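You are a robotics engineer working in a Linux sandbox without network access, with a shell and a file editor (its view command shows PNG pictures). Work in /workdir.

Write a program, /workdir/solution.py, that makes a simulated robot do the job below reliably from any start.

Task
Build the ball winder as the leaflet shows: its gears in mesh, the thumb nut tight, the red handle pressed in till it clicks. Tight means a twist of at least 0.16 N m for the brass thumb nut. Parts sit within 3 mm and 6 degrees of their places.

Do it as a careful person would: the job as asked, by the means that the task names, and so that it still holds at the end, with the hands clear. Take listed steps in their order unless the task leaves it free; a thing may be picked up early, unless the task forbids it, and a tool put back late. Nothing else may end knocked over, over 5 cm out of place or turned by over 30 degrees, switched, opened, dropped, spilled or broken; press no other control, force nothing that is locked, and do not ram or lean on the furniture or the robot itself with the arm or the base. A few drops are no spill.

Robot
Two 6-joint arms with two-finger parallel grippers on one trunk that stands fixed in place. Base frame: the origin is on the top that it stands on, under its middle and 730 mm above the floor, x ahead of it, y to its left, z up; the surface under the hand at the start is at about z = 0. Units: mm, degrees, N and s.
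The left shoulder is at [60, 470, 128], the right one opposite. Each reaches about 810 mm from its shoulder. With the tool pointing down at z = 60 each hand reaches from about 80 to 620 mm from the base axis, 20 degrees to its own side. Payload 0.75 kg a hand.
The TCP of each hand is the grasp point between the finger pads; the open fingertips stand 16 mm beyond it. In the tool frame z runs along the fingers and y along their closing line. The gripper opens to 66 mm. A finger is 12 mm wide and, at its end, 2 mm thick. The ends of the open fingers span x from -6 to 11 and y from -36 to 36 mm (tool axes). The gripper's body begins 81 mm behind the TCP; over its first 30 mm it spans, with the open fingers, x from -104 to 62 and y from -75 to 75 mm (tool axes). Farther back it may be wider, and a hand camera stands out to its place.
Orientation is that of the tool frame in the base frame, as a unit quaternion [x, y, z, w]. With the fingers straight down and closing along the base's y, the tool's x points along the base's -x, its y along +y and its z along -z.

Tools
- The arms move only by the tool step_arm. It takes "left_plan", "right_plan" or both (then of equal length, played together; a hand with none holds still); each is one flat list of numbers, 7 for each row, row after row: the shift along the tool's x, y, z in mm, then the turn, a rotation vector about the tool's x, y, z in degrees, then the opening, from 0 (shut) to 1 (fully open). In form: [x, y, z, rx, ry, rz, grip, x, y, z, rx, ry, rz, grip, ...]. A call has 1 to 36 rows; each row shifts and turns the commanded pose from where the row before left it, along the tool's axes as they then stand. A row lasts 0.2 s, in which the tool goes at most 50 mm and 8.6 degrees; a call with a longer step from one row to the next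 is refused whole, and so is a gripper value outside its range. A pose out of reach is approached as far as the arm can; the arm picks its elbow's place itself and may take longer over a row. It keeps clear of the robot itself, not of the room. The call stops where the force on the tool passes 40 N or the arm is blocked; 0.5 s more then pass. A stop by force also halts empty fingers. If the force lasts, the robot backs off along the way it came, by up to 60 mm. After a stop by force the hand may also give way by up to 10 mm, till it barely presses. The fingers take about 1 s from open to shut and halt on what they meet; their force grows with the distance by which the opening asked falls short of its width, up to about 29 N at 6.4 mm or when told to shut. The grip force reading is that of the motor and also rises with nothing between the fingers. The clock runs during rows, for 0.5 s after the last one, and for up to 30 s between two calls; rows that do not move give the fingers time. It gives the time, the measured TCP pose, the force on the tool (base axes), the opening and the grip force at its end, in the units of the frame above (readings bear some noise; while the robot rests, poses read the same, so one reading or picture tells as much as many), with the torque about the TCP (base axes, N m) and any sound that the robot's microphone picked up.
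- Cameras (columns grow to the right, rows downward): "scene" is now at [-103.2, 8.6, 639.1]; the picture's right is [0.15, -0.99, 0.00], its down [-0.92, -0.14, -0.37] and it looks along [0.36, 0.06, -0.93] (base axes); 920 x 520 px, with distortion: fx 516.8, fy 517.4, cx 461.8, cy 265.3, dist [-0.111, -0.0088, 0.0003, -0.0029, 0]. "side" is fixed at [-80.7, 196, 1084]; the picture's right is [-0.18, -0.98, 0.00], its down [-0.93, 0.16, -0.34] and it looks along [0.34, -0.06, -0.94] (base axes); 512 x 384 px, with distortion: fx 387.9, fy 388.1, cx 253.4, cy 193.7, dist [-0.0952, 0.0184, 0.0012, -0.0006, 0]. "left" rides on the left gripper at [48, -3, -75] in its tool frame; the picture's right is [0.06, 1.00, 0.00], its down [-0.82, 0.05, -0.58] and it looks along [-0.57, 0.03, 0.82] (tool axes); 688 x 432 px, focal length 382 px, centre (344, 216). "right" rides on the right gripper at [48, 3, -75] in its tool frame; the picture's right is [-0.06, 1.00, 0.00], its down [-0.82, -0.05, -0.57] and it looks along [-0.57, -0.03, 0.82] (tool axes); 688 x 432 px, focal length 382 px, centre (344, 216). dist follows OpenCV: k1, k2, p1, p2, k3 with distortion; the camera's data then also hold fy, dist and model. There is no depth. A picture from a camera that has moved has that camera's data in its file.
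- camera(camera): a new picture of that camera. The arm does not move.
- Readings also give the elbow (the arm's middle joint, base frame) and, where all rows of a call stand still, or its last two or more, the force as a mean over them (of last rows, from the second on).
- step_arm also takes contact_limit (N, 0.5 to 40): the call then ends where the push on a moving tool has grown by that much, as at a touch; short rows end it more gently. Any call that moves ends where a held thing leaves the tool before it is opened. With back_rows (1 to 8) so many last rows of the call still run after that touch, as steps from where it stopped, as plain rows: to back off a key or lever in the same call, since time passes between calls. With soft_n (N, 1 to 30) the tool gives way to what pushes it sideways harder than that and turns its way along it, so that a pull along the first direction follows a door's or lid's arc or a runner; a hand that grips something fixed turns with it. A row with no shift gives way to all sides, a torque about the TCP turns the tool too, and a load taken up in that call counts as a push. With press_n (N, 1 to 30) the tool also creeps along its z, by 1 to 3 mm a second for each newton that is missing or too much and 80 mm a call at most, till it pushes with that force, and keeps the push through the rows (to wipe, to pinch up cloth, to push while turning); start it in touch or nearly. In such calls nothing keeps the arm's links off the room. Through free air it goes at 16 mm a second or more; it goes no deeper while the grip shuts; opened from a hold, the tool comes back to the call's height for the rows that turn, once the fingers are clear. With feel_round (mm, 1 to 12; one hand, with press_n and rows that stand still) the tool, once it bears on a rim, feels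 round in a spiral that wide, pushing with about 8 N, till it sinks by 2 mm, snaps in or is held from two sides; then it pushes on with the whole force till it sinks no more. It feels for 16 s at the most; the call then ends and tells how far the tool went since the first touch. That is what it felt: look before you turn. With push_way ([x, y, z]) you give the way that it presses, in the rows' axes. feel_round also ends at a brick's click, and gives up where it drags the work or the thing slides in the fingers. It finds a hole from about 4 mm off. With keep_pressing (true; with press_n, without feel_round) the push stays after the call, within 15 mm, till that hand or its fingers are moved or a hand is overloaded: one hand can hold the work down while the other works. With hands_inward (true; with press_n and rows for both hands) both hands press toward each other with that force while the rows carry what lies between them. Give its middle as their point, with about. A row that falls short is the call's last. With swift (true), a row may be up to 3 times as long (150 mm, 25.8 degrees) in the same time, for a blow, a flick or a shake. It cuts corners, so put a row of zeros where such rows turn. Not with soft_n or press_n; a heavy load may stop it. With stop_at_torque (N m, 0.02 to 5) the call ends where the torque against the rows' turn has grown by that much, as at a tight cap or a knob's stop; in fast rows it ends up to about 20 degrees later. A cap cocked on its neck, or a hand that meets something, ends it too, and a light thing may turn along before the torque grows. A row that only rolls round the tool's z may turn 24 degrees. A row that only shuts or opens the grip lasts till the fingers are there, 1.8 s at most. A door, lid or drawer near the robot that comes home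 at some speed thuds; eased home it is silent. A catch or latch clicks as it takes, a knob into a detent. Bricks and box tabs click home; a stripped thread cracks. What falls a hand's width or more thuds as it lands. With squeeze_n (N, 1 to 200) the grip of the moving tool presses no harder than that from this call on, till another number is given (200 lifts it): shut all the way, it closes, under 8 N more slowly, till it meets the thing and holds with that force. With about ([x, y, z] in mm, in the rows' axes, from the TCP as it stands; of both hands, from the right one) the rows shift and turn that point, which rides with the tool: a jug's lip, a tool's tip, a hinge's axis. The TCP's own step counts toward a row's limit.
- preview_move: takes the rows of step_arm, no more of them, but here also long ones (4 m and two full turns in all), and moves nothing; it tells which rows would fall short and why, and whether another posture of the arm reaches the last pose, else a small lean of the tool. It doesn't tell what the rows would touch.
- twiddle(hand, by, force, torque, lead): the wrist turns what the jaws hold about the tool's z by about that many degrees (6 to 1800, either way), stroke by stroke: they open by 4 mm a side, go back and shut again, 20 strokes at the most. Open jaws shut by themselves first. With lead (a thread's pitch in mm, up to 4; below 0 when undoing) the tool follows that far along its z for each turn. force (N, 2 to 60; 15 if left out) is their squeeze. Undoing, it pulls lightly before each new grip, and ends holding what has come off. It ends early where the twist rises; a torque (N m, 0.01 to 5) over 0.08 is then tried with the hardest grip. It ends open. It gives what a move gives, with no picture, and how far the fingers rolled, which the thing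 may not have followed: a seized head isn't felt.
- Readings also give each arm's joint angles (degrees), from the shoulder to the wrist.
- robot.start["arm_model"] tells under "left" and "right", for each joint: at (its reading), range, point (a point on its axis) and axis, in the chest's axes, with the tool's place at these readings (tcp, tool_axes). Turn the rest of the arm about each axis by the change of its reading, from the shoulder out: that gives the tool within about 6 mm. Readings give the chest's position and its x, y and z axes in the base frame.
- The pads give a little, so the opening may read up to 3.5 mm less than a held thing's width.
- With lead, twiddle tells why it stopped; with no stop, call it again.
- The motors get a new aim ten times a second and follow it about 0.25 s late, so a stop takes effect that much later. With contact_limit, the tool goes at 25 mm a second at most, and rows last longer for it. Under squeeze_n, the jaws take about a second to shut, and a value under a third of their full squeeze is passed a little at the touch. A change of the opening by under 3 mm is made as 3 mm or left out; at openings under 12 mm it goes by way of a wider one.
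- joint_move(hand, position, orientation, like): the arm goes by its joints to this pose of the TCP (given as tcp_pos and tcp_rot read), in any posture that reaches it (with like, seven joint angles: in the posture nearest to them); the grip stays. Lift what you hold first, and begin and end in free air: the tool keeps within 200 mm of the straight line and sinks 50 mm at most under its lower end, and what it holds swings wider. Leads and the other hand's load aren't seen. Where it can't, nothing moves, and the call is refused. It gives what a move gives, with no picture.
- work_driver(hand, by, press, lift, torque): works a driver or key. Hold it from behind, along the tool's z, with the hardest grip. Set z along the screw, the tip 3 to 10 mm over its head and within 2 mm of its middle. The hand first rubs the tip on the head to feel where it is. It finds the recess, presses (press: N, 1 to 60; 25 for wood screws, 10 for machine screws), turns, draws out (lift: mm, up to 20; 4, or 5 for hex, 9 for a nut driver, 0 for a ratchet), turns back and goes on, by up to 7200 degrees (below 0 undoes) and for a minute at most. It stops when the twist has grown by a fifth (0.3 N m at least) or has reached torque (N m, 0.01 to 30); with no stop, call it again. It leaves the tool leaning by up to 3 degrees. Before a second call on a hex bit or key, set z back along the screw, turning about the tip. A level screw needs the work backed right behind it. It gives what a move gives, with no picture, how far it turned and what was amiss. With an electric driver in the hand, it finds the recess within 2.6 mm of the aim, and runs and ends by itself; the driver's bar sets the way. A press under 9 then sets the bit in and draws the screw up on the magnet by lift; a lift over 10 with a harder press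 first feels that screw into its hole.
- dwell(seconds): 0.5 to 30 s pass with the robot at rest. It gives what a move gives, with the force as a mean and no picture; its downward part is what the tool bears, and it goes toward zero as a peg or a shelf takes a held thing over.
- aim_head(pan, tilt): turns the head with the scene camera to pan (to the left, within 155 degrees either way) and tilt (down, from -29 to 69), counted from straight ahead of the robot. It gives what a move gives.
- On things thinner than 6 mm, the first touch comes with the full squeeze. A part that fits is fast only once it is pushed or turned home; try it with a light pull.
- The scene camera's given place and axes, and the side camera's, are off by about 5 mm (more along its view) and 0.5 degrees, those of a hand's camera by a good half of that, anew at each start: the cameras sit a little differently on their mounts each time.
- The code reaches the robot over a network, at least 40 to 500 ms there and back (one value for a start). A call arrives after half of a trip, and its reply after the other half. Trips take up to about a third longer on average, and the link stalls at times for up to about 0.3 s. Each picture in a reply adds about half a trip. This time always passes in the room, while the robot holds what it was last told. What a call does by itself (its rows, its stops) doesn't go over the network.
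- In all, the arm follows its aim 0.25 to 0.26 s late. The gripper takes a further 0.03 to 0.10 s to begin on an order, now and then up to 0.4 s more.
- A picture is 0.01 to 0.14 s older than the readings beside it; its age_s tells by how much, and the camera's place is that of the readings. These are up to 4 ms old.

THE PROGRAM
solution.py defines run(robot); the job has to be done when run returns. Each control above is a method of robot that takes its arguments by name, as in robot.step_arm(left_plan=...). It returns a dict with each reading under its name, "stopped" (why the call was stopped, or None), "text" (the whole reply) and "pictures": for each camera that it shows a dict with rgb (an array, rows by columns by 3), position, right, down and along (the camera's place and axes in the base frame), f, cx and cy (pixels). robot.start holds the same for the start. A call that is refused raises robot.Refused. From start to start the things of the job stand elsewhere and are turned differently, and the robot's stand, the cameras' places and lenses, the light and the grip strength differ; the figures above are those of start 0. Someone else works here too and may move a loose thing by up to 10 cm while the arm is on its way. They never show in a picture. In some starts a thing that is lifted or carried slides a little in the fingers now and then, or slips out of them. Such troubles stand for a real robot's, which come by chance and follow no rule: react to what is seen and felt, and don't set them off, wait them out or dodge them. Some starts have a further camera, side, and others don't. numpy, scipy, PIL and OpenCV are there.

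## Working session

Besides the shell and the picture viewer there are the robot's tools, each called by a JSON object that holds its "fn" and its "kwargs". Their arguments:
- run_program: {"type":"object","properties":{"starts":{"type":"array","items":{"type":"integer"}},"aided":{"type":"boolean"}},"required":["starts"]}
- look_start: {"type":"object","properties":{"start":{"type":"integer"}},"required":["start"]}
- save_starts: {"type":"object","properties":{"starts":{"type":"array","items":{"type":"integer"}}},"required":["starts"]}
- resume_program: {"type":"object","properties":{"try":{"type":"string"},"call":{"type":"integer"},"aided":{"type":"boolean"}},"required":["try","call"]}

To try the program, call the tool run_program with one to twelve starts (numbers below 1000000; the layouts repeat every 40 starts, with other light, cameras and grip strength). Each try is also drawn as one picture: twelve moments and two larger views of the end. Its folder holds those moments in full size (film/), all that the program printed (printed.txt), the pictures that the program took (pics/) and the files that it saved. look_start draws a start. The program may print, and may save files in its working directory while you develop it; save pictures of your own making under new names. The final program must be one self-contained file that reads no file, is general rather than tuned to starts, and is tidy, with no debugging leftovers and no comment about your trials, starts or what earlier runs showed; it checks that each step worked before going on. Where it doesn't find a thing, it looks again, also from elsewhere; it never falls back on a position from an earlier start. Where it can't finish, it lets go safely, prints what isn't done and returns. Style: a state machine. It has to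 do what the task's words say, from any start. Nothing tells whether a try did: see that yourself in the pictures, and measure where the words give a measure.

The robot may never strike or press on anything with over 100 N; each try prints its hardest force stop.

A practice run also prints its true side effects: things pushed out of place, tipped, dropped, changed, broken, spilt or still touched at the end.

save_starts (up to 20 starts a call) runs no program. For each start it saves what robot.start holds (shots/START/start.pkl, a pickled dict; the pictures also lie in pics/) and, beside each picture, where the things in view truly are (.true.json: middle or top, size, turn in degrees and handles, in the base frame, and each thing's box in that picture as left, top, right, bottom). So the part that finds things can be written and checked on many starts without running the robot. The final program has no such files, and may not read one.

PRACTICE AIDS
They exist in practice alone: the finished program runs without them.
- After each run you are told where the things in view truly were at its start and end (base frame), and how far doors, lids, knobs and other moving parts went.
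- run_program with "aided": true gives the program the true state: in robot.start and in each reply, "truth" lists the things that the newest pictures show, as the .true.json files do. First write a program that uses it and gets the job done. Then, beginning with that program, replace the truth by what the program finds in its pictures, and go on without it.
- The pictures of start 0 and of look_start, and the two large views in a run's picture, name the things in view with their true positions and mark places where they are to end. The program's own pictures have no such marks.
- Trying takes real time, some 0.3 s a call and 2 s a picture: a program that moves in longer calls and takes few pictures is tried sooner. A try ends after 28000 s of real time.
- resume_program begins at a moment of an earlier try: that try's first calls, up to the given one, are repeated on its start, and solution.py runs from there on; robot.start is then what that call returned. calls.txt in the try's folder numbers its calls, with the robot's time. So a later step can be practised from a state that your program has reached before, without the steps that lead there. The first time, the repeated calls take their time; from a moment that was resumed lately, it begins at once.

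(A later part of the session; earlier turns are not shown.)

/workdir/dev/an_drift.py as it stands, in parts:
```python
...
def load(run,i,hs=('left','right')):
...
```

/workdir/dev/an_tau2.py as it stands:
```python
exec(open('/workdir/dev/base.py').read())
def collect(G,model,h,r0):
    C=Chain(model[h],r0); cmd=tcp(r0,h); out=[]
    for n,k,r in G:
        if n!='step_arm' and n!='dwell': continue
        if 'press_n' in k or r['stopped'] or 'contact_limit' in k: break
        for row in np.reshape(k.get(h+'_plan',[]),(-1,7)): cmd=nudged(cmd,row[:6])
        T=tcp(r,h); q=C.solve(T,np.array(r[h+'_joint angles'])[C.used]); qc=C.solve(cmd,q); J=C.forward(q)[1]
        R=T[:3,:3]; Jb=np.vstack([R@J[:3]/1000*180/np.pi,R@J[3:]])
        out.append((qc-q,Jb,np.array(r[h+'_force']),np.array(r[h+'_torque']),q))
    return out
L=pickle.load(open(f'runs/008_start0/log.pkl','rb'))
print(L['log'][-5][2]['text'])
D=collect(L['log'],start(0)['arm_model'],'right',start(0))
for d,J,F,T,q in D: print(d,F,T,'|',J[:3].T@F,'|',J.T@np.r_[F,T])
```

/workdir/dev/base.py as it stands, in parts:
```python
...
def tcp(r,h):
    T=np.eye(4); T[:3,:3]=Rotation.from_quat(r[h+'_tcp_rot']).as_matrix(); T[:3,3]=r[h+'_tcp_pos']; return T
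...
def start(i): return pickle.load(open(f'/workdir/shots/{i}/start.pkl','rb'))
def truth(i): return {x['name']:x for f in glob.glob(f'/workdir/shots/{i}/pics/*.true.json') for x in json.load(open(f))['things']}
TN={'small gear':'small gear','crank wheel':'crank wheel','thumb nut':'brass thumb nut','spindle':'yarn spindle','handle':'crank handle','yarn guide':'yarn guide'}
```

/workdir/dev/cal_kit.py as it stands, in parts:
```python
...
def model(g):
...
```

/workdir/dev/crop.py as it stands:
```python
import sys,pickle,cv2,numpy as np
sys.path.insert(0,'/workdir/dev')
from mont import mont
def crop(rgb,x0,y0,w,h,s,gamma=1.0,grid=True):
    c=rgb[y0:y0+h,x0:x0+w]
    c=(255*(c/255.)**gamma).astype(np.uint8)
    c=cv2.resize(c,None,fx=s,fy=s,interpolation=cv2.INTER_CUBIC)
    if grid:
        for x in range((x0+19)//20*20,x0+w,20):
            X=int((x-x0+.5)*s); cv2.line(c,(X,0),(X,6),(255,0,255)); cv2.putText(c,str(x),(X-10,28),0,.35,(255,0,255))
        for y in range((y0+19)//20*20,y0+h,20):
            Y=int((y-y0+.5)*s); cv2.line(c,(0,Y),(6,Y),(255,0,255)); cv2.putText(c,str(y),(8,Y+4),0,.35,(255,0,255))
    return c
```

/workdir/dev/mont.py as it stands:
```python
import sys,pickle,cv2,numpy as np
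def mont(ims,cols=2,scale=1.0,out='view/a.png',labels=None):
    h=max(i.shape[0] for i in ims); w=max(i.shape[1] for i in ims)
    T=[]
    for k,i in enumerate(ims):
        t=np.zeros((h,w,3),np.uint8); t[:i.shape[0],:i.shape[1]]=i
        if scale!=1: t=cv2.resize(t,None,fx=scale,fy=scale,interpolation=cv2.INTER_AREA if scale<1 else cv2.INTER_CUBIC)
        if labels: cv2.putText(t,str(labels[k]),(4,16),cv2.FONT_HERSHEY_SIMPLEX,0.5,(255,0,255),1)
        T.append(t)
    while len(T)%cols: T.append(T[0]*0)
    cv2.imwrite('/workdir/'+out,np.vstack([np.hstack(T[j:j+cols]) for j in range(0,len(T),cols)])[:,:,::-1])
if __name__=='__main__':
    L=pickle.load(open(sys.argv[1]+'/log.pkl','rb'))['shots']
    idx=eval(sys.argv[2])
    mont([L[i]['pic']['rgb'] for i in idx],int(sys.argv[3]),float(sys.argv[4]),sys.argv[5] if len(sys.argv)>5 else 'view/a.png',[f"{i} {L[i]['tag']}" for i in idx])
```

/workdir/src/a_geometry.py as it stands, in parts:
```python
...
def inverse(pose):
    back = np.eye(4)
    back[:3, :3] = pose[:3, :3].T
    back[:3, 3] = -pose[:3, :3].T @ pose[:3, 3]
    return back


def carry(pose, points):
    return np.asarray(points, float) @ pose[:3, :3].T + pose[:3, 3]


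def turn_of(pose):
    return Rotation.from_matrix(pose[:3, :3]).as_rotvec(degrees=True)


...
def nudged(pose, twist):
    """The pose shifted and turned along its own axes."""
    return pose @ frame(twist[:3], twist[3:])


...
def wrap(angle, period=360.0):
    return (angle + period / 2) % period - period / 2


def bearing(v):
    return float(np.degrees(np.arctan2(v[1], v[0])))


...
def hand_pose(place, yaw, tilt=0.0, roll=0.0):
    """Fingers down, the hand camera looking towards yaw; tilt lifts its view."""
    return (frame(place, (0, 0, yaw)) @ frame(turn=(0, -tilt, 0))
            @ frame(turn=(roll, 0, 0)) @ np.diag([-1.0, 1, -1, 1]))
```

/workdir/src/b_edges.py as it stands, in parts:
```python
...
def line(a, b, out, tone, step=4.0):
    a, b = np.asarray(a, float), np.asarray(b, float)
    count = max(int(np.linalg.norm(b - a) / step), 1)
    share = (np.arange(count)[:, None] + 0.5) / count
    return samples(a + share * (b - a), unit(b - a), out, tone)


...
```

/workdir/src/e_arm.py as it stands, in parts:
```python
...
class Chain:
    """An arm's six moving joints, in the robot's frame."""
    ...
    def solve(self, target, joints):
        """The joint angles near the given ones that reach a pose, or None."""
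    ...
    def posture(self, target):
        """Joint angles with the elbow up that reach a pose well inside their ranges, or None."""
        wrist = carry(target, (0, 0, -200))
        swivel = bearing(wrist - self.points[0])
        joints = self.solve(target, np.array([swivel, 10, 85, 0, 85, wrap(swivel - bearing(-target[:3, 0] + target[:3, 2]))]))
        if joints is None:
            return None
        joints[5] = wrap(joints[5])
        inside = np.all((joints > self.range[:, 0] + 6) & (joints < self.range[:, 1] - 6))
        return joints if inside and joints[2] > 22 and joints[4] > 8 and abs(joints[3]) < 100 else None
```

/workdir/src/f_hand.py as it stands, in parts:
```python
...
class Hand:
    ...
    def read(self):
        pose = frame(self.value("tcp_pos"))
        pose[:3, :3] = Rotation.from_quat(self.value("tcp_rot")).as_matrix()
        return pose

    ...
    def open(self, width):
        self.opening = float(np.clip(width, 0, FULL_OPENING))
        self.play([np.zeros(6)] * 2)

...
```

```bash
cd /workdir; cat >> dev/an_tau2.py <<'E'
def reg(D,show=False):
    A=[];Y=[]
    for d,J,F,T,q in D:
        M=np.linalg.inv(J.T)[:3]
        A.append(np.c_[-M*d,M]); Y.append(F)
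    A=np.vstack(A);Y=np.concatenate(Y)
    c=np.linalg.lstsq(A,Y,rcond=None)[0]
    print('k Nm/deg',c[:6],'off',c[6:],'resid',np.std((A@c-Y).reshape(-1,3),0),'spread',np.std(Y.reshape(-1,3),0))
    if show: print(np.c_[Y.reshape(-1,3),(A@c).reshape(-1,3)])
print(); reg(D[6:],True)
for s in (1,2,3):
    L=pickle.load(open(f'runs/006_start{s}/log.pkl','rb')); D=collect([g[:3] for g in L['log']],L['model'],'right',start(s)); print(len(D)); reg(D[3:])
E
python3 dev/an_tau2.py | tail -36
```

```text
[ 0.02 -2.15 -0.25  0.27 -0.14 -0.27] [ 2.4 12.5 -2.4] [-0.25  0.11 -0.01] | [-0.16  0.8  -2.5  -0.09 -2.54 -0.  ] | [-0.17  1.06 -2.24 -0.02 -2.27  0.  ]

k Nm/deg [   1.39    1.76    2.44 -117.19   -2.17    0.33] off [ 111.71  -66.26  -65.23    4.94  -68.02 -109.99] resid [1.3  4.6  1.93] spread [2.58 8.57 3.82]
[[ -3.1  -20.4   -6.2   -2.21 -13.18  -6.53]
 [  6.5   10.8    0.2    3.78   6.23  -4.93]
 [  0.9    1.1    5.     0.06  -4.65   3.54]
 [ -5.6  -10.6   -0.9   -5.11  -5.86   2.12]
 [  0.2    0.7    4.4   -1.11  -2.56   2.54]
 [ -6.1   -9.1    0.8   -4.83  -9.41   1.68]
 [ -4.    -6.6    2.4   -4.19  -9.38   1.66]
 [  1.8    2.5   -6.6   -1.21  -0.01  -5.93]
 [  0.8    1.5    4.8    1.8    5.24   3.75]
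 [ -0.1    2.3    3.8    0.04   6.84   2.44]
 [  1.7    7.5    2.9    0.1    3.31   1.57]
 [ -1.4  -12.3   -2.4   -0.72  -2.85  -0.5 ]
 [  2.7   11.9    1.9    1.98  11.6    1.22]
 [  0.3    0.8   -6.3   -1.68  -2.59  -3.56]
 [  1.6    5.4   -3.8    1.06   2.35  -2.27]
 [  2.5   16.8    0.1    2.45  14.84   0.12]
 [  0.1    1.1   -5.6   -0.04  11.21  -2.72]
 [  1.6    5.5    1.4    1.8   -0.37   3.15]
 [ -0.3    3.5    3.     2.64   0.14   3.07]
 [  0.4    1.8    4.9    0.45   1.25   4.08]
 [  0.9    1.9    4.6   -0.63   1.54   0.88]
 [  1.     3.8    4.2    0.05  -1.09   3.84]
 [ -0.5    1.8    4.1    0.75   1.02   1.58]
 [  1.8   13.     2.1    1.28  11.6    2.28]
 [  0.4    0.4   -4.9    1.57   7.47  -2.33]
 [  2.5   17.3   -0.2    0.91  18.33  -0.02]
 [  2.4   12.5   -2.4    2.24   7.22  -2.35]]
61
k Nm/deg [  2.13   1.85   2.35 -23.91  -1.1   -0.02] off [ 19.07  -8.13  -7.11 -35.17  -7.05 -18.94] resid [1.43 5.52 2.39] spread [ 2.18 12.66  3.75]
61
k Nm/deg [ 1.52  2.5   3.6   5.7  -1.68 -0.4 ] off [ 22.65 -13.17 -12.48 -21.77 -12.63 -22.39] resid [0.88 3.65 2.06] spread [ 2.12 12.16  3.68]
61
k Nm/deg [ 1.03  1.64  2.69 59.39 -1.35 -0.2 ] off [ 9.52 -0.88 -0.07 39.07 -0.25 -9.62] resid [1.38 5.22 2.58] spread [ 1.63 10.85  3.29]
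```

```bash
cd /workdir; cat > dev/an_tau3.py <<'E'
exec(open('/workdir/dev/base.py').read())
L=pickle.load(open(f'runs/008_start0/log.pkl','rb'))['log']
C=Chain(start(0)['arm_model']['right'],start(0)); cmd=tcp(start(0),'right')
for i,(n,k,r) in enumerate(L):
    if n!='step_arm': continue
    rows=np.reshape(k.get('right_plan',[]),(-1,7))
    for row in rows: cmd=nudged(cmd,row[:6])
    T=tcp(r,'right')
    if i>len(L)-10: print(i,len(rows),{a:b for a,b in k.items() if 'plan' not in a},r['t'],'pos',T[:3,3],'cmd',cmd[:3,3],'rot off',cmd[:3,:3]@turn_of(inverse(cmd)@T),r['right_joint angles'],r['right_force'],r['right_torque'])
E
python3 dev/an_tau3.py
```

```text
31 2 {} 70.9 pos [144.   33.6  93.2] cmd [143.36  36.47 112.5 ] rot off [-2.65 -0.49  0.1 ] [81.1, 33.3, 0.0, 66.9, -1.5, 79.6, 6.2] [0.4, 0.4, -4.9] [0.12, -0.11, 0.04]
32 2 {} 72.0 pos [143.2  31.6  91.7] cmd [143.22  30.62 109.31] rot off [-1.81 -0.14 -0.01] [81.1, 33.3, 0.0, 67.3, -1.3, 79.8, 5.7] [2.5, 17.3, -0.2] [0.2, -0.12, -0.01]
33 2 {} 73.1 pos [144.1  33.3  94.7] cmd [143.41  35.87 115.21] rot off [-2.54  0.13 -0.25] [81.1, 32.9, 0.0, 67.2, -1.6, 79.3, 6.3] [2.4, 12.5, -2.4] [-0.25, 0.11, -0.01]
34 6 {'contact_limit': 6} 75.5 pos [144.5  32.8  85.7] cmd [143.62  31.49  82.8 ] rot off [ 0.19 -0.87  0.18] [81.2, 33.2, 0.0, 68.5, -1.8, 77.8, 6.3] [0.1, 1.4, 3.8] [-0.29, -0.05, 0.01]
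35 3 {} 76.8 pos [144.5  32.8  85.6] cmd [143.62  31.49  82.8 ] rot off [ 0.19 -0.87  0.18] [81.2, 33.2, 0.0, 68.5, -1.8, 77.8, 6.3] [0.1, 1.8, 4.8] [-0.28, -0.04, 0.02]
36 3 {'press_n': 6, 'feel_round': 4} 95.4 pos [144.   33.   68.1] cmd [143.62  31.49  82.8 ] rot off [ 1.6  -0.8  -0.22] [81.1, 33.1, 0.0, 72.3, -1.6, 72.6, 6.8] [8.1, 26.6, 9.4] [-0.28, 0.24, 0.02]
37 3 {} 97.0 pos [144.   32.8  68.1] cmd [143.62  31.49  82.8 ] rot off [ 1.6  -0.8  -0.38] [81.1, 33.0, 0.0, 72.3, -1.6, 72.6, 6.9] [8.2, 25.2, 9.6] [-0.19, 0.15, 0.0]
38 2 {} 98.5 pos [145.3  29.4  68.1] cmd [143.62  31.49  82.8 ] rot off [ 0.98 -1.13 -0.39] [81.1, 32.8, 0.0, 72.8, -2.0, 73.0, 6.9] [5.4, 13.5, 10.3] [0.27, -0.1, 0.06]
39 3 {} 99.7 pos [136.7  24.6  90.8] cmd [144.09  33.41 132.5 ] rot off [-2.6   0.14  0.07] [81.7, 32.4, 0.0, 69.0, -1.5, 80.0, 7.0] [0.2, 0.8, -6.2] [0.26, -0.1, 0.0]
```

```bash
cd /workdir; cat > dev/an_reach.py <<'E'
exec(open('/workdir/dev/base.py').read())
print({k:{a:b for a,b in v.items()} for k,v in truth(0).items() if k in('small gear',)}); print(list(truth(0)))
print(start(0)['arm_model']['right'])
def reach(C,p,z): return sum(C.posture(hand_pose((p[0],p[1],z),y)) is not None for y in range(0,360,30))
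for i in range(40):
    s=start(i); t=truth(i); Cs=[Chain(s['arm_model'][h],s) for h in('left','right')]
    bn=[k for k in t if 'base' in k][0]; key=[k for k in t[bn] if k in('middle','top')][0]; b=np.array(t[bn][key])
    row=f'{i:2d} base {b[0]:.0f},{b[1]:.0f} sh {Cs[0].points[0][:2].round()} '
    for n,y,zz in(('small gear',2.7,110),('spindle',45,215),('crank wheel',-74.6,135),('thumb nut',-74.6,120),('handle',-74.6,130),('yarn guide',120,120)):
        e=t[TN[n]]; p=np.array(e.get('middle') or e.get('top'))
        f=lambda p,z:''.join(h if reach(C,p,z)>2 else '-' for h,C in zip('LR',Cs))
        row+=f'| {p[0]-b[0]:4.0f},{p[1]-b[1]:4.0f} {f(p,zz-50)}>{f(b+(0,y,0),zz)}'
    print(row)
E
python3 dev/an_reach.py
```

```text
{'small gear': {'name': 'small gear', 'centre': [258.0, -145.0, 20.0], 'size': [55.0, 54.0, 22.0], 'yaw': 78.0, 'tilt': 0, 'foot_top_z': [9.0, 31.0]}}
['small gear', 'yarn spindle', 'crank wheel', 'yarn guide', 'brass thumb nut', 'crank handle', 'ball winder leaflet', 'red jumper']
{'at': [29.81, -7.89, 0.0, 83.87, 0.01, 104.57, 30.0], 'range': [[-175.0, 175.0], [-104.0, 70.0], [0.0, 0.0], [2.0, 178.0], [-175.0, 175.0], [-105.0, 126.0], [-175.0, 175.0]], 'point': [[60.0, -470.0, -48.0], [60.0, -470.0, 0.0], [60.0, -470.0, 0.0], [75.4, -461.2, 305.4], [243.8, -364.7, 353.8], [328.0, -316.4, 378.1], [327.1, -316.9, 273.3]], 'axis': [[0.0, 0.0, 1.0], [-0.4972, 0.8676, 0.0], [0.0, 0.0, 0.0], [-0.4972, 0.8676, 0.0], [0.8418, 0.4824, 0.2423], [-0.4972, 0.8676, 0.0001], [-0.0084, -0.0047, -1.0]], 'slides': [False, False, False, False, False, False, False], 'tcp': [326.4, -317.4, 178.3], 'tool_axes': [[-1.0, 0.0039, 0.0076], [0.0039, 1.0, -0.0047], [-0.0076, -0.0047, -1.0]]}Traceback (most recent call last):
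  File "/workdir/dev/an_reach.py", line 7, in <module>
    bn=[k for k in t if 'base' in k][0]; key=[k for k in t[bn] if k in('middle','top')][0]; b=np.array(t[bn][key])
       ~~~~~~~~~~~~~~~~~~~~~~~~~~~~~^^^
IndexError: list index out of range
```

```bash
cd /workdir; cat > dev/an_reach.py <<'E'
exec(open('/workdir/dev/base.py').read())
def reach(C,p,z): return sum(C.posture(hand_pose((p[0],p[1],z),y)) is not None for y in range(0,360,45))
for i in range(40):
    s=start(i); t=truth(i); Cs=[Chain(s['arm_model'][h],s) for h in('left','right')]
    b=np.array(t['yarn guide']['centre'])-(105,245,0)
    row=f'{i:2d} {b[0]:.0f},{b[1]:3.0f} '
    for n,y,zz in(('small gear',2.7,110),('spindle',45,215),('crank wheel',-74.6,135),('thumb nut',-74.6,120),('handle',-74.6,130),('yarn guide',120,120)):
        e=t[TN[n]]; p=np.array(e['centre'])
        f=lambda p,z:''.join(h if reach(C,p,z)>2 else '-' for h,C in zip('LR',Cs))
        row+=f'|{p[0]-b[0]:4.0f},{p[1]-b[1]:4.0f} {f(p,zz-50)}>{f(b+(0,y,0),zz)}'
    print(row)
print(Cs[0].points[0])
E
python3 dev/an_reach.py
```

```text
 0 145, 25 | 113,-170 -R>LR| -21, 257 L->L-|   5,-230 -R>LR|  89, -89 LR>LR|  58, 187 L->LR| 105, 245 L->L-
 1 145, 25 | 159, 114 L->LR| -50, 247 L->L-| 123,-249 -R>LR| -44,-205 -R>LR|  98, -67 LR>LR| 105, 245 L->L-
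 2 145, 25 | 147, 175 L->LR| -66, 224 -->L-| 114,-245 -R>LR| 109,  33 LR>LR| 160, -83 LR>LR| 105, 245 L->L-
 3 145, 25 | 134,  39 LR>LR| -22, 218 L->L-|  72,-231 -R>LR| 137, -88 LR>LR|  40, 305 L->LR| 105, 245 L->L-
 4 145, 25 | 151,-161 -R>LR| -36, 245 L->L-| -65,-237 -R>LR| 114, 124 L->LR| 191, 145 L->LR| 105, 245 L->L-
 5 145, 25 | 158,   2 LR>LR|  20, 267 L->L-|   5,-230 -R>LR| 149, 145 L->LR|  95, -76 LR>LR| 105, 245 L->L-
 6 145, 25 | 159,   8 LR>LR| -56, 258 L->L-|  43,-222 -R>LR| 148,-218 -R>LR|  77, 181 L->LR| 105, 245 L->L-
 7 145, 25 | 127, 113 L->LR| -28, 289 L->L-| 132,-163 -R>LR|  93, -32 LR>LR| 139, 198 L->LR| 105, 245 L->L-
 8 145, 25 | 145,  32 LR>LR| -13, 286 L->L-|   5,-230 -R>LR| 137,-140 -R>LR| 108, 106 L->LR| 105, 245 L->L-
 9 145, 25 | 154, 124 L->LR| -52, 262 L->L-| -45,-212 -R>LR| 170,-164 -R>LR| 172, -32 LR>LR| 105, 245 L->L-
10 145,-25 |  34, 219 L->LR| -64, 288 -->LR| -38,-233 -R>-R| 168, 145 L->-R| 171, -29 LR>-R| 105, 245 L->LR
11 145, 25 | 104,  67 L->LR| -62, 279 -->L-|  -5,-241 -R>LR|  94, -60 LR>LR| 128, 154 L->LR| 105, 245 L->L-
12 145, 25 | 156,  83 L->LR|  25, 270 L->L-|  74,-213 -R>LR| 145, -75 LR>LR| -34, 176 L->LR| 105, 245 L->L-
13 145, 25 | 139,  93 L->LR| -32, 220 L->L-|  66,-233 -R>LR| 170, -65 LR>LR| 160, 195 L->LR| 105, 245 L->L-
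14 145, 25 | 145,  55 L->LR|  21, 258 L->L-|  44,-235 -R>LR| 169,-170 -R>LR| 133, -96 LR>LR| 105, 245 L->L-
15 145, 25 | 152,  86 L->LR| -50, 286 L->L-| -80,-245 -R>LR| 167,-189 -R>LR| 143, 209 L->LR| 105, 245 L->L-
16 145, 25 | 148, 150 L->LR| -10, 284 L->L-| -47,-229 -R>LR|  90,-226 -R>LR| 119, -19 LR>LR| 105, 245 L->L-
17 145, 25 | 138,  69 L->LR| -52, 265 L->L-|  51,-243 -R>LR| 120,-125 -R>LR|  74, 197 L->LR| 105, 245 L->L-
18 145, 25 | 170, -63 LR>LR| -69, 284 -->L-|  33,-233 -R>LR| 133,-187 -R>LR| 127, 164 L->LR| 105, 245 L->L-
19 145, 25 | 151,-132 -R>LR| -62, 216 -->L-| -10,-243 -R>LR|  97, -50 LR>LR| 104, 113 L->LR| 105, 245 L->L-
20 145, 25 | 124,  77 L->LR| -37, 267 L->L-|  -8,-244 -R>LR| 145, -86 LR>LR| 101, -22 LR>LR| 105, 245 L->L-
21 145, 25 | 141,  27 LR>LR| -17, 271 L->L-|  49,-222 -R>LR| 167,-127 -R>LR| 116, 136 L->LR| 105, 245 L->L-
22 145,-25 | 142,  94 LR>LR| -47, 259 L->LR| 150, -85 -R>-R| 170, 186 L->-R|  66, 265 L->-R| 105, 245 L->LR
23 145, 25 | 129,-117 -R>LR| -23, 227 L->L-|  38,-240 -R>LR| 103, -21 LR>LR| 113, 135 L->LR| 105, 245 L->L-
24 145,-25 | 155, 163 L->LR| -33, 280 L->LR|  61,-237 -R>-R| 112, -16 LR>-R| 168, -32 -R>-R| 105, 245 L->LR
25 145,-25 | 126,-142 -R>LR| 144,  86 L->LR| -80,-225 -R>-R| 106, -23 LR>-R| -90, 253 -->-R| 105, 245 L->LR
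26 145, 25 | 141,   3 LR>LR| -18, 292 L->L-|  61,-239 -R>LR| 159, 128 L->LR|  96,  91 L->LR| 105, 245 L->L-
27 145, 25 | 156, 114 L->LR| -53, 268 L->L-| 118,-217 -R>LR| 170,  33 L->LR|  92, 143 L->LR| 105, 245 L->L-
28 145, 25 | 110,  16 LR>LR| -68, 237 -->L-| 100,-239 -R>LR| 138,-141 -R>LR| 174,  -2 LR>LR| 105, 245 L->L-
29 145, 25 | 135, 155 L->LR| -14, 207 L->L-|   5,-230 -R>LR| 125,-198 -R>LR|  93,-151 -R>LR| 105, 245 L->L-
30 145, 25 | 108,-117 -R>LR| -56, 219 -->L-| -47,-217 -R>LR| 106,-191 -R>LR| 132, 136 L->LR| 105, 245 L->L-
31 145,-25 | 159, 166 L->LR| -64, 239 -->LR|   5,-230 -R>-R| 139,-159 -R>-R| 159,  -1 LR>-R| 105, 245 L->LR
32 145, 25 | 165, 107 L->LR| -23, 272 L->L-| -75,-216 -R>LR|  94,  88 L->LR|  77, 185 L->LR| 105, 245 L->L-
33 145, 25 | 155,  79 L->LR|  22, 283 L->L-|  30,-239 -R>LR| 152,-155 -R>LR| 128, 170 L->LR| 105, 245 L->L-
34 145, 25 | -10, 195 L->LR| -52, 292 L->L-| -62,-234 -R>LR| 117, -69 LR>LR| 144, 186 L->LR| 105, 245 L->L-
35 145, 25 | 120,  93 L->LR| -26, 215 L->L-| -38,-241 -R>LR| 149, 191 L->LR|  60, 215 L->LR| 105, 245 L->L-
36 145, 25 | 141, 129 L->LR| -21, 254 L->L-|  18,-233 -R>LR| 170,  -3 LR>LR| -15, 168 L->LR| 105, 245 L->L-
37 145, 25 | 166,-182 -R>LR|  -1, 274 L->L-|   5,-230 -R>LR| 145, -54 LR>LR|   4, 188 L->LR| 105, 245 L->L-
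38 145,-25 | 154,  89 LR>LR| -22, 237 L->LR|   5,-230 -R>-R| 143,  -7 LR>-R|  60, 236 L->-R| 105, 245 L->LR
39 145, 25 | 121,-173 -R>LR| -48, 282 L->L-| -69,-243 -R>LR| 170,  11 LR>LR| 163, 144 L->LR| 105, 245 L->L-
[ 59.9 470.   79.9]
```

```bash
cd /workdir; cat > dev/an_reach2.py <<'E'
exec(open('/workdir/dev/base.py').read())
s=start(0); C=Chain(s['arm_model']['left'],s); print(C.range.T)
for z in (25,60,120,165,215,260):
    print('z',z)
    q=np.array([-90,10,85,0,85,0.])
    for r in (140,170,200,230,300,400,500,540,570,590,610):
        j=C.solve(hand_pose((60,470-r,z),-90),q)
        print('  ',r,None if j is None else j[[1,2,4]].round(),end='')
    print()
E
python3 dev/an_reach2.py
```

```text
[[-175. -104.    2. -175. -105. -175.]
 [ 175.   70.  178.  175.  126.  175.]]
z 25
   140 [-138.  159.  160.]   170 [-141.  154.  168.]   200 [-143.  148.  174.]   230 [-143.  143.  180.]   300 [-141.  128.  193.]   400 [-134.  106.  209.]   500 [-123.   77.  226.]   540 [-116.   61.  234.]   570 [-109.   46.  243.]   590 [-101.   30.  251.]   610 None
z 60
   140 [-128.  154.  154.]   170 [-131.  150.  162.]   200 [-133.  145.  169.]   230 [-134.  139.  175.]   300 [-134.  126.  188.]   400 [-128.  103.  205.]   500 [-118.   74.  223.]   540 [-111.   58.  233.]   570 [-103.   41.  242.]   590 [-92.  19. 254.]   610 None
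z 120
   140 [-113.  145.  148.]   170 [-117.  141.  155.]   200 [-119.  137.  162.]   230 [-121.  132.  169.]   300 [-122.  119.  183.]   400 [-118.   97.  201.]   500 [-108.   67.  221.]   540 [-100.   49.  231.]   570 [-89.  25. 244.]   590 None   610 None
z 165
   140 [-104.  137.  147.]   170 [-107.  134.  153.]   200 [-110.  130.  160.]   230 [-112.  125.  166.]   300 None   400 [-110.   91.  199.]   500 [-100.   59.  220.]   540 [-91.  38. 233.]   570 None   590 None   610 None
z 215
   140 [-95. 128. 147.]   170 [-98. 124. 153.]   200 [-100.  121.  159.]   230 [-102.  117.  165.]   300 [-104.  105.  179.]   400 [-101.   83.  198.]   500 [-89.  47. 222.]   540 None   570 None   590 None   610 None
z 260
   140 [-87. 118. 149.]   170 [-90. 115. 154.]   200 [-92. 112. 160.]   230 [-94. 108. 166.]   300 [-95.  96. 179.]   400 [-92.  73. 199.]   500 [-75.  27. 228.]   540 None   570 None   590 None   610 None
```

```bash
cd /workdir; python3 - <<'E'
import re
p='src/e_arm.py'; s=open(p).read()
old=s[s.index("        wrist = carry(target, (0, 0, -200))"):s.index("        if joints is None:\n            return None\n        joints[5]")]
new='''        swivel, sense = bearing(carry(target, (0, 0, -200)) - self.points[0]), self.axes[0, 2]
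        roll = wrap(swivel - bearing(target[:3, 2] - target[:3, 0]))
        joints = self.solve(target, np.array([sense * swivel, 10, 85, 0, 85, sense * roll]))
'''
open(p,'w').write(s.replace(old,new))
E
sed -i 's/q=np.array(\[-90,/q=np.array([90,/' dev/an_reach2.py; python3 -c "
exec(open('/workdir/dev/base.py').read()); print(start(0)['arm_model']['left'])"; python3 dev/an_reach2.py; python3 dev/an_reach.py | awk '{ if ($0 ~ /L->-R|-->|>--|-R>L-|-R>-R.*-R>-R.*-R>-R/) print }'
```

```text
{'at': [-0.13, -2.23, 0.0, 78.52, 0.1, 104.43, -0.24], 'range': [[-175.0, 175.0], [-104.0, 70.0], [0.0, 0.0], [2.0, 178.0], [-175.0, 175.0], [-105.0, 126.0], [-175.0, 175.0]], 'point': [[60.0, 470.0, -48.0], [60.0, 470.0, 0.0], [60.0, 470.0, 0.0], [107.8, 470.1, 302.1], [302.1, 470.5, 349.5], [399.3, 470.8, 373.2], [398.0, 470.6, 268.5]], 'axis': [[0.0, 0.0, -1.0], [-0.0022, 1.0, 0.0], [0.0, 0.0, 0.0], [-0.0022, 1.0, 0.0], [-0.9715, -0.0022, -0.237], [-0.0018, 1.0, -0.0017], [0.0125, 0.0018, 0.9999]], 'slides': [False, False, False, False, False, False, False], 'tcp': [396.8, 470.4, 173.5], 'tool_axes': [[-0.9999, 0.0015, 0.0117], [0.0015, 1.0, -0.0018], [-0.0117, -0.0018, -0.9999]]}
[[-175. -104.    2. -175. -105. -175.]
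 [ 175.   70.  178.  175.  126.  175.]]
z 25
   140 [-28. 159.  49.]   170 [-20. 154.  47.]   200 [-14. 148.  46.]   230 [ -8. 143.  46.]   300 [  3. 128.  48.]   400 [ 19. 106.  56.]   500 [35. 77. 68.]   540 [44. 61. 75.]   570 [52. 46. 82.]   590 [60. 30. 90.]   610 None
z 60
   140 [-34. 154.  60.]   170 [-27. 150.  57.]   200 [-20. 145.  55.]   230 [-14. 139.  55.]   300 [ -1. 126.  56.]   400 [ 15. 103.  62.]   500 [33. 74. 73.]   540 [42. 58. 80.]   570 [51. 41. 88.]   590 [63. 19. 99.]   610 None
z 120
   140 [-41. 145.  76.]   170 [-33. 141.  72.]   200 [-27. 137.  70.]   230 [-20. 132.  69.]   300 [ -7. 119.  68.]   400 [11. 97. 72.]   500 [30. 67. 83.]   540 [41. 49. 90.]   570 [ 53.  25. 102.]   590 None   610 None
z 165
   140 [-43. 137.  85.]   170 [-36. 134.  82.]   200 [-29. 130.  80.]   230 [-23. 125.  78.]   300 [-10. 113.  77.]   400 [ 9. 91. 80.]   500 [30. 59. 91.]   540 [ 42.  38. 100.]   570 None   590 None   610 None
z 215
   140 [-43. 128.  95.]   170 [-36. 124.  92.]   200 [-30. 121.  90.]   230 [-24. 117.  88.]   300 [-11. 105.  86.]   400 [ 8. 83. 90.]   500 [ 31.  47. 102.]   540 None   570 None   590 None   610 None
z 260
   140 [-41. 118. 103.]   170 [-35. 115. 100.]   200 [-30. 112.  98.]   230 [-24. 108.  96.]   300 [-11.  96.  95.]   400 [ 9. 73. 98.]   500 [ 37.  27. 116.]   540 None   570 None   590 None   610 None
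10 145,-25 |  34, 219 L->LR| -64, 288 L->LR| -38,-233 -R>-R| 168, 145 L->-R| 171, -29 LR>-R| 105, 245 L->LR
22 145,-25 | 142,  94 LR>LR| -47, 259 L->LR| 150, -85 -R>-R| 170, 186 L->-R|  66, 265 L->-R| 105, 245 L->LR
25 145,-25 | 126,-142 -R>LR| 144,  86 L->LR| -80,-225 -R>-R| 106, -23 LR>-R| -90, 253 L->-R| 105, 245 L->LR
38 145,-25 | 154,  89 LR>LR| -22, 237 L->LR|   5,-230 -R>-R| 143,  -7 LR>-R|  60, 236 L->-R| 105, 245 L->LR
```

```bash
cd /workdir; cat > dev/an_fr.py <<'E'
exec(open('/workdir/dev/base.py').read())
def collect(G,model,h,r0):
    C=Chain(model[h],r0); cmd=tcp(r0,h); out=[]; qc=C.solve(cmd,np.array(r0[h+'_joint angles'])[C.used]); run=np.zeros(6)
    for n,k,r in G:
        if n!='step_arm': continue
        if 'press_n' in k or r['stopped']: break
        for row in np.reshape(k.get(h+'_plan',[]),(-1,7)):
            cmd=nudged(cmd,row[:6]); q2=C.solve(cmd,qc); dq=q2-qc; qc=q2
            run=np.clip(run+dq,-3,3)
        T=tcp(r,h); q=C.solve(T,np.array(r[h+'_joint angles'])[C.used])
        out.append(np.r_[qc-q,run,np.hypot(*(carry(T,(0,0,-100))-C.points[0])[:2]),q])
    return np.array(out)
sets=[]
for s in (1,2,3):
    L=pickle.load(open(f'runs/006_start{s}/log.pkl','rb')); sets.append(collect([g[:3] for g in L['log']],L['model'],'right',start(s)))
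sets.append(collect(pickle.load(open(f'runs/008_start0/log.pkl','rb'))['log'],start(0)['arm_model'],'right',start(0)))
im=np.full((600,1500,3),255,np.uint8)
for k,D in enumerate(sets):
    for j in range(6):
        for row in D:
            x=j*250+int((row[12]-150)/450*240); y=300-int(row[j]*110); sgn=row[6+j]
            if abs(sgn)>2: cv2.circle(im,(x,y),3,[(255,0,0),(0,160,0),(0,0,255),(0,0,0)][k],-1 if sgn>0 else 1)
for j in range(6): cv2.line(im,(j*250,0),(j*250,600),(0,0,0))
for y in range(-2,3): cv2.line(im,(0,300-110*y),(1500,300-110*y),(200,200,200))
cv2.imwrite('view/a.png',im[...,::-1])
E
python3 dev/an_fr.py
```

```text
(no output)
```

View /workdir/view/a.png

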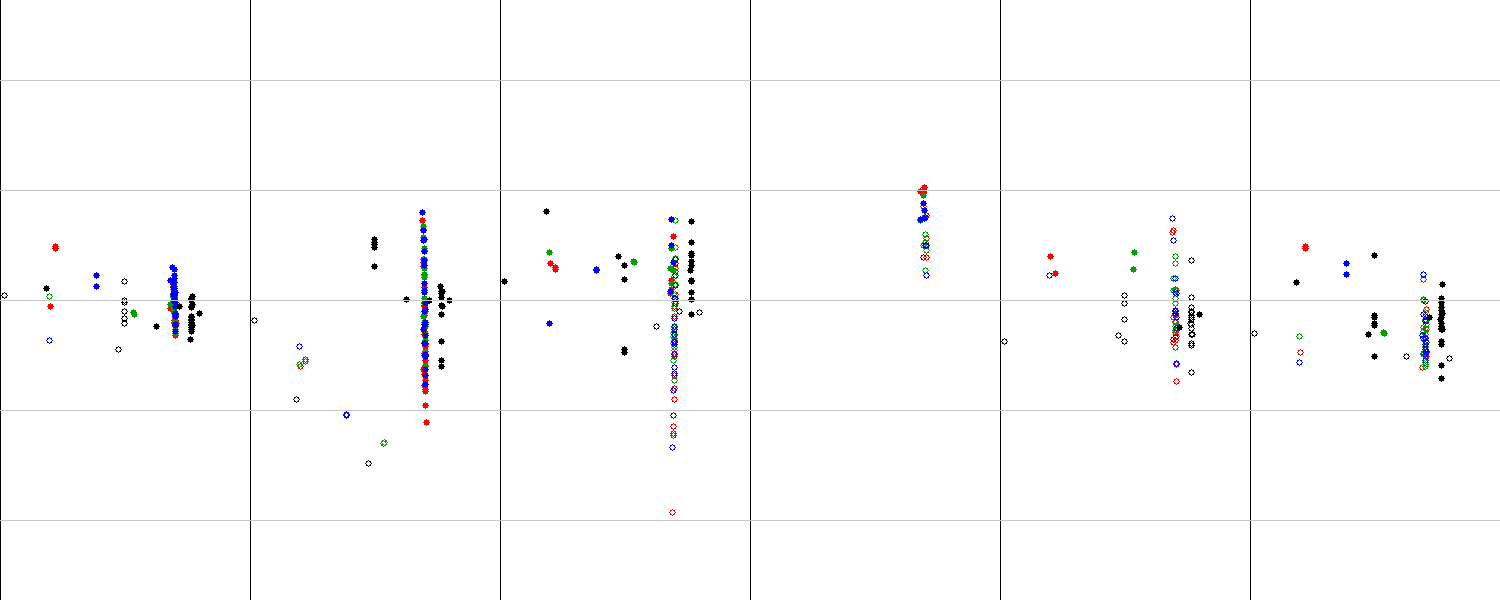

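```bash
cd /workdir; cat > dev/an_leaf.py <<'E'
exec(open('/workdir/dev/base.py').read())
for i in range(40):
    t=truth(i); b=np.array(t['yarn guide']['centre'])-(105,245,0); b[2]=0
    row=f'{i:2d} '
    for k,e in t.items():
        if k not in TN.values(): row+=f"{k[:8]} {np.array(e['centre'])-b} {e['size']} {e['yaw']} | "
    for n in TN.values():
        e=t[n]; p=np.array(e['centre'])-b
        if p[0]>145 and n!='yarn guide': row+=f" {n.split()[-1]} {p[0]:.0f},{p[1]:.0f} t{e['tilt']}"
    print(row.replace('. ',' ').replace('.0',''))
E
python3 dev/an_leaf.py
```

```text
Traceback (most recent call last):
  File "/workdir/dev/an_leaf.py", line 6, in <module>
    if k not in TN.values(): row+=f"{k[:8]} {np.array(e['centre'])-b} {e['size']} {e['yaw']} | "
                                                                       ~^^^^^^^^
KeyError: 'size'
```

```bash
cd /workdir; sed -i "s/{e\['size'\]} {e\['yaw'\]}/{e.get('size')} {e.get('yaw')}/; s/e\['tilt'\]/e.get('tilt')/" dev/an_leaf.py; python3 dev/an_leaf.py | cut -c1-170
```

```text
 0 ball win [315 275 133.] [420, 193, 265] -90 | red jump [ 321 -132   24.] None None | 
 1 winder p [45 -5 14.] [600, 230, 27] -90 | ball win [ 0  0 49.] [280, 120, 80] -90 | red jump [ 321 -132   24.] None None | ball win [337 264 133.] [420, 193, 265] -86 
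 2 ball win [319 216 133.] [420, 193, 265] -85 | red jump [ 321 -132   24.] None None | winder p [45 -5 14.] [600, 230, 27] -90 | ball win [ 0  0 49.] [280, 120, 80] -90 
 3 ball win [345 216 133.] [420, 193, 265] -78 | winder p [45 -5 14.] [600, 230, 27] -90 | ball win [ 0  0 49.] [280, 120, 80] -90 | red jump [ 321 -132   24.] None None 
 4 ball win [329 201 133.] [420, 193, 265] -92 | winder p [45 -5 14.] [600, 230, 27] -90 | red jump [ 321 -132   24.] None None | ball win [ 0  0 49.] [280, 120, 80] -90 
 5 red jump [ 321 -132   24.] None None | ball win [341 251 133.] [420, 193, 265] -97 | winder p [45 -5 14.] [600, 230, 27] -90 | ball win [ 0  0 49.] [280, 120, 80] -90 
 6 winder p [45 -5 14.] [600, 230, 27] -90 | ball win [ 0  0 49.] [280, 120, 80] -90 | red jump [ 321 -132   24.] None None | ball win [317 262 133.] [420, 193, 265] -87 
 7 ball win [322 234 133.] [420, 193, 265] -80 | red jump [ 321 -132   24.] None None | winder p [45 -5 14.] [600, 230, 27] -90 | ball win [ 0  0 49.] [280, 120, 80] -90 
 8 winder p [45 -5 14.] [600, 230, 27] -90 | ball win [ 0  0 49.] [280, 120, 80] -90 | red jump [ 321 -132   24.] None None | ball win [354 206 133.] [420, 193, 265] -97 
 9 ball win [315 208 133.] [420, 193, 265] -89 | red jump [ 321 -132   24.] None None | winder p [45 -5 14.] [600, 230, 27] -90 | ball win [ 0  0 49.] [280, 120, 80] -90 
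10 ball win [341 215 133.] [420, 193, 265] -78 | red jump [ 321 -132   24.] None None | winder p [45 -5 14.] [600, 230, 27] -90 | ball win [ 0  0 49.] [280, 120, 80] -90 
11 red jump [ 321 -132   24.] None None | ball win [346 243 133.] [420, 193, 265] -79 | winder p [45 -5 14.] [600, 230, 27] -90 | ball win [ 0  0 49.] [280, 120, 80] -90 
12 ball win [325 256 133.] [420, 193, 265] -93 | winder p [45 -5 14.] [600, 230, 27] -90 | ball win [ 0  0 49.] [280, 120, 80] -90 | red jump [ 321 -132   24.] None None 
13 red jump [ 321 -132   24.] None None | ball win [351 222 133.] [420, 193, 265] -93 | winder p [45 -5 14.] [600, 230, 27] -90 | ball win [ 0  0 49.] [280, 120, 80] -90 
14 ball win [337 213 133.] [420, 193, 265] -82 | winder p [45 -5 14.] [600, 230, 27] -90 | ball win [ 0  0 49.] [280, 120, 80] -90 | red jump [ 321 -132   24.] None None 
15 winder p [45 -5 14.] [600, 230, 27] -90 | ball win [ 0  0 49.] [280, 120, 80] -90 | red jump [ 321 -132   24.] None None | ball win [335 272 133.] [420, 193, 265] -95 
16 ball win [364 209 133.] [420, 193, 265] -102 | winder p [45 -5 14.] [600, 230, 27] -90 | ball win [ 0  0 49.] [280, 120, 80] -90 | red jump [ 321 -132   24.] None None
17 red jump [ 321 -132   24.] None None | winder p [45 -5 14.] [600, 230, 27] -90 | ball win [ 0  0 49.] [280, 120, 80] -90 | ball win [343 224 133.] [420, 193, 265] -96 
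18 winder p [45 -5 14.] [600, 230, 27] -90 | ball win [ 0  0 49.] [280, 120, 80] -90 | red jump [ 321 -132   24.] None None | ball win [367 228 133.] [420, 193, 265] -92 
19 winder p [45 -5 14.] [600, 230, 27] -90 | ball win [ 0  0 49.] [280, 120, 80] -90 | ball win [298 187 133.] [420, 193, 265] -92 | red jump [ 321 -132   24.] None None 
20 ball win [306 267 133.] [420, 193, 265] -93 | red jump [ 321 -132   24.] None None | winder p [45 -5 14.] [600, 230, 27] -90 | ball win [ 0  0 49.] [280, 120, 80] -90 
21 ball win [317 185 133.] [420, 193, 265] -91 | winder p [45 -5 14.] [600, 230, 27] -90 | ball win [ 0  0 49.] [280, 120, 80] -90 | red jump [ 321 -132   24.] None None 
22 red jump [ 321 -132   24.] None None | winder p [45 -5 14.] [600, 230, 27] -90 | ball win [342 211 133.] [420, 193, 265] -90 | ball win [ 0  0 49.] [280, 120, 80] -90 
23 winder p [45 -5 14.] [600, 230, 27] -90 | ball win [ 0  0 49.] [280, 120, 80] -90 | red jump [ 321 -132   24.] None None | ball win [327 263 133.] [420, 193, 265] -85 
24 red jump [ 321 -132   24.] None None | ball win [323 213 133.] [420, 193, 265] -87 | winder p [45 -5 14.] [600, 230, 27] -90 | ball win [ 0  0 49.] [280, 120, 80] -90 
25 ball win [336 273 133.] [420, 193, 265] -87 | red jump [ 321 -132   24.] None None | 
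26 red jump [ 321 -132   24.] None None | ball win [360 204 133.] [420, 193, 265] -103 | winder p [45 -5 14.] [600, 230, 27] -90 | ball win [ 0  0 49.] [280, 120, 80] -90
27 red jump [ 321 -132   24.] None None | ball win [359 227 133.] [420, 193, 265] -86 | winder p [45 -5 14.] [600, 230, 27] -90 | ball win [ 0  0 49.] [280, 120, 80] -90 
28 winder p [45 -5 14.] [600, 230, 27] -90 | ball win [366 218 133.] [420, 193, 265] -101 | red jump [ 321 -132   24.] None None | ball win [ 0  0 49.] [280, 120, 80] -90
29 ball win [359 185 133.] [420, 193, 265] -90 | winder p [45 -5 14.] [600, 230, 27] -90 | red jump [ 321 -132   24.] None None | ball win [ 0  0 49.] [280, 120, 80] -90 
30 ball win [323 250 133.] [420, 193, 265] -96 | red jump [ 321 -132   24.] None None | 
31 winder p [45 -5 14.] [600, 230, 27] -90 | ball win [ 0  0 49.] [280, 120, 80] -90 | ball win [338 228 133.] [420, 193, 265] -81 | red jump [ 321 -132   24.] None None 
32 ball win [360 208 133.] [420, 193, 265] -103 | winder p [45 -5 14.] [600, 230, 27] -90 | ball win [ 0  0 49.] [280, 120, 80] -90 | red jump [ 321 -132   24.] None None
33 red jump [ 321 -132   24.] None None | winder p [45 -5 14.] [600, 230, 27] -90 | ball win [350 215 133.] [420, 193, 265] -94 | ball win [ 0  0 49.] [280, 120, 80] -90 
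34 ball win [316 210 133.] [420, 193, 265] -96 | red jump [ 321 -132   24.] None None | winder p [45 -5 14.] [600, 230, 27] -90 | ball win [ 0  0 49.] [280, 120, 80] -90 
35 ball win [315 292 133.] [420, 193, 265] -89 | winder p [45 -5 14.] [600, 230, 27] -90 | ball win [ 0  0 49.] [280, 120, 80] -90 | red jump [ 321 -132   24.] None None 
36 red jump [ 321 -132   24.] None None | ball win [318 290 133.] [420, 193, 265] -84 | winder p [45 -5 14.] [600, 230, 27] -90 | ball win [ 0  0 49.] [280, 120, 80] -90 
37 ball win [326 230 133.] [420, 193, 265] -91 | red jump [ 321 -132   24.] None None | ball win [ 0  0 49.] [280, 120, 80] -90 | winder p [45 -5 14.] [600, 230, 27] -90 
38 red jump [ 321 -132   24.] None None | ball win [363 233 133.] [420, 193, 265] -81 | winder p [45 -5 14.] [600, 230, 27] -90 | ball win [ 0  0 49.] [280, 120, 80] -90 
39 red jump [ 321 -132   24.] None None | winder p [45 -5 14.] [600, 230, 27] -90 | ball win [ 0  0 49.] [280, 120, 80] -90 | ball win [341 241 133.] [420, 193, 265] -95 
```

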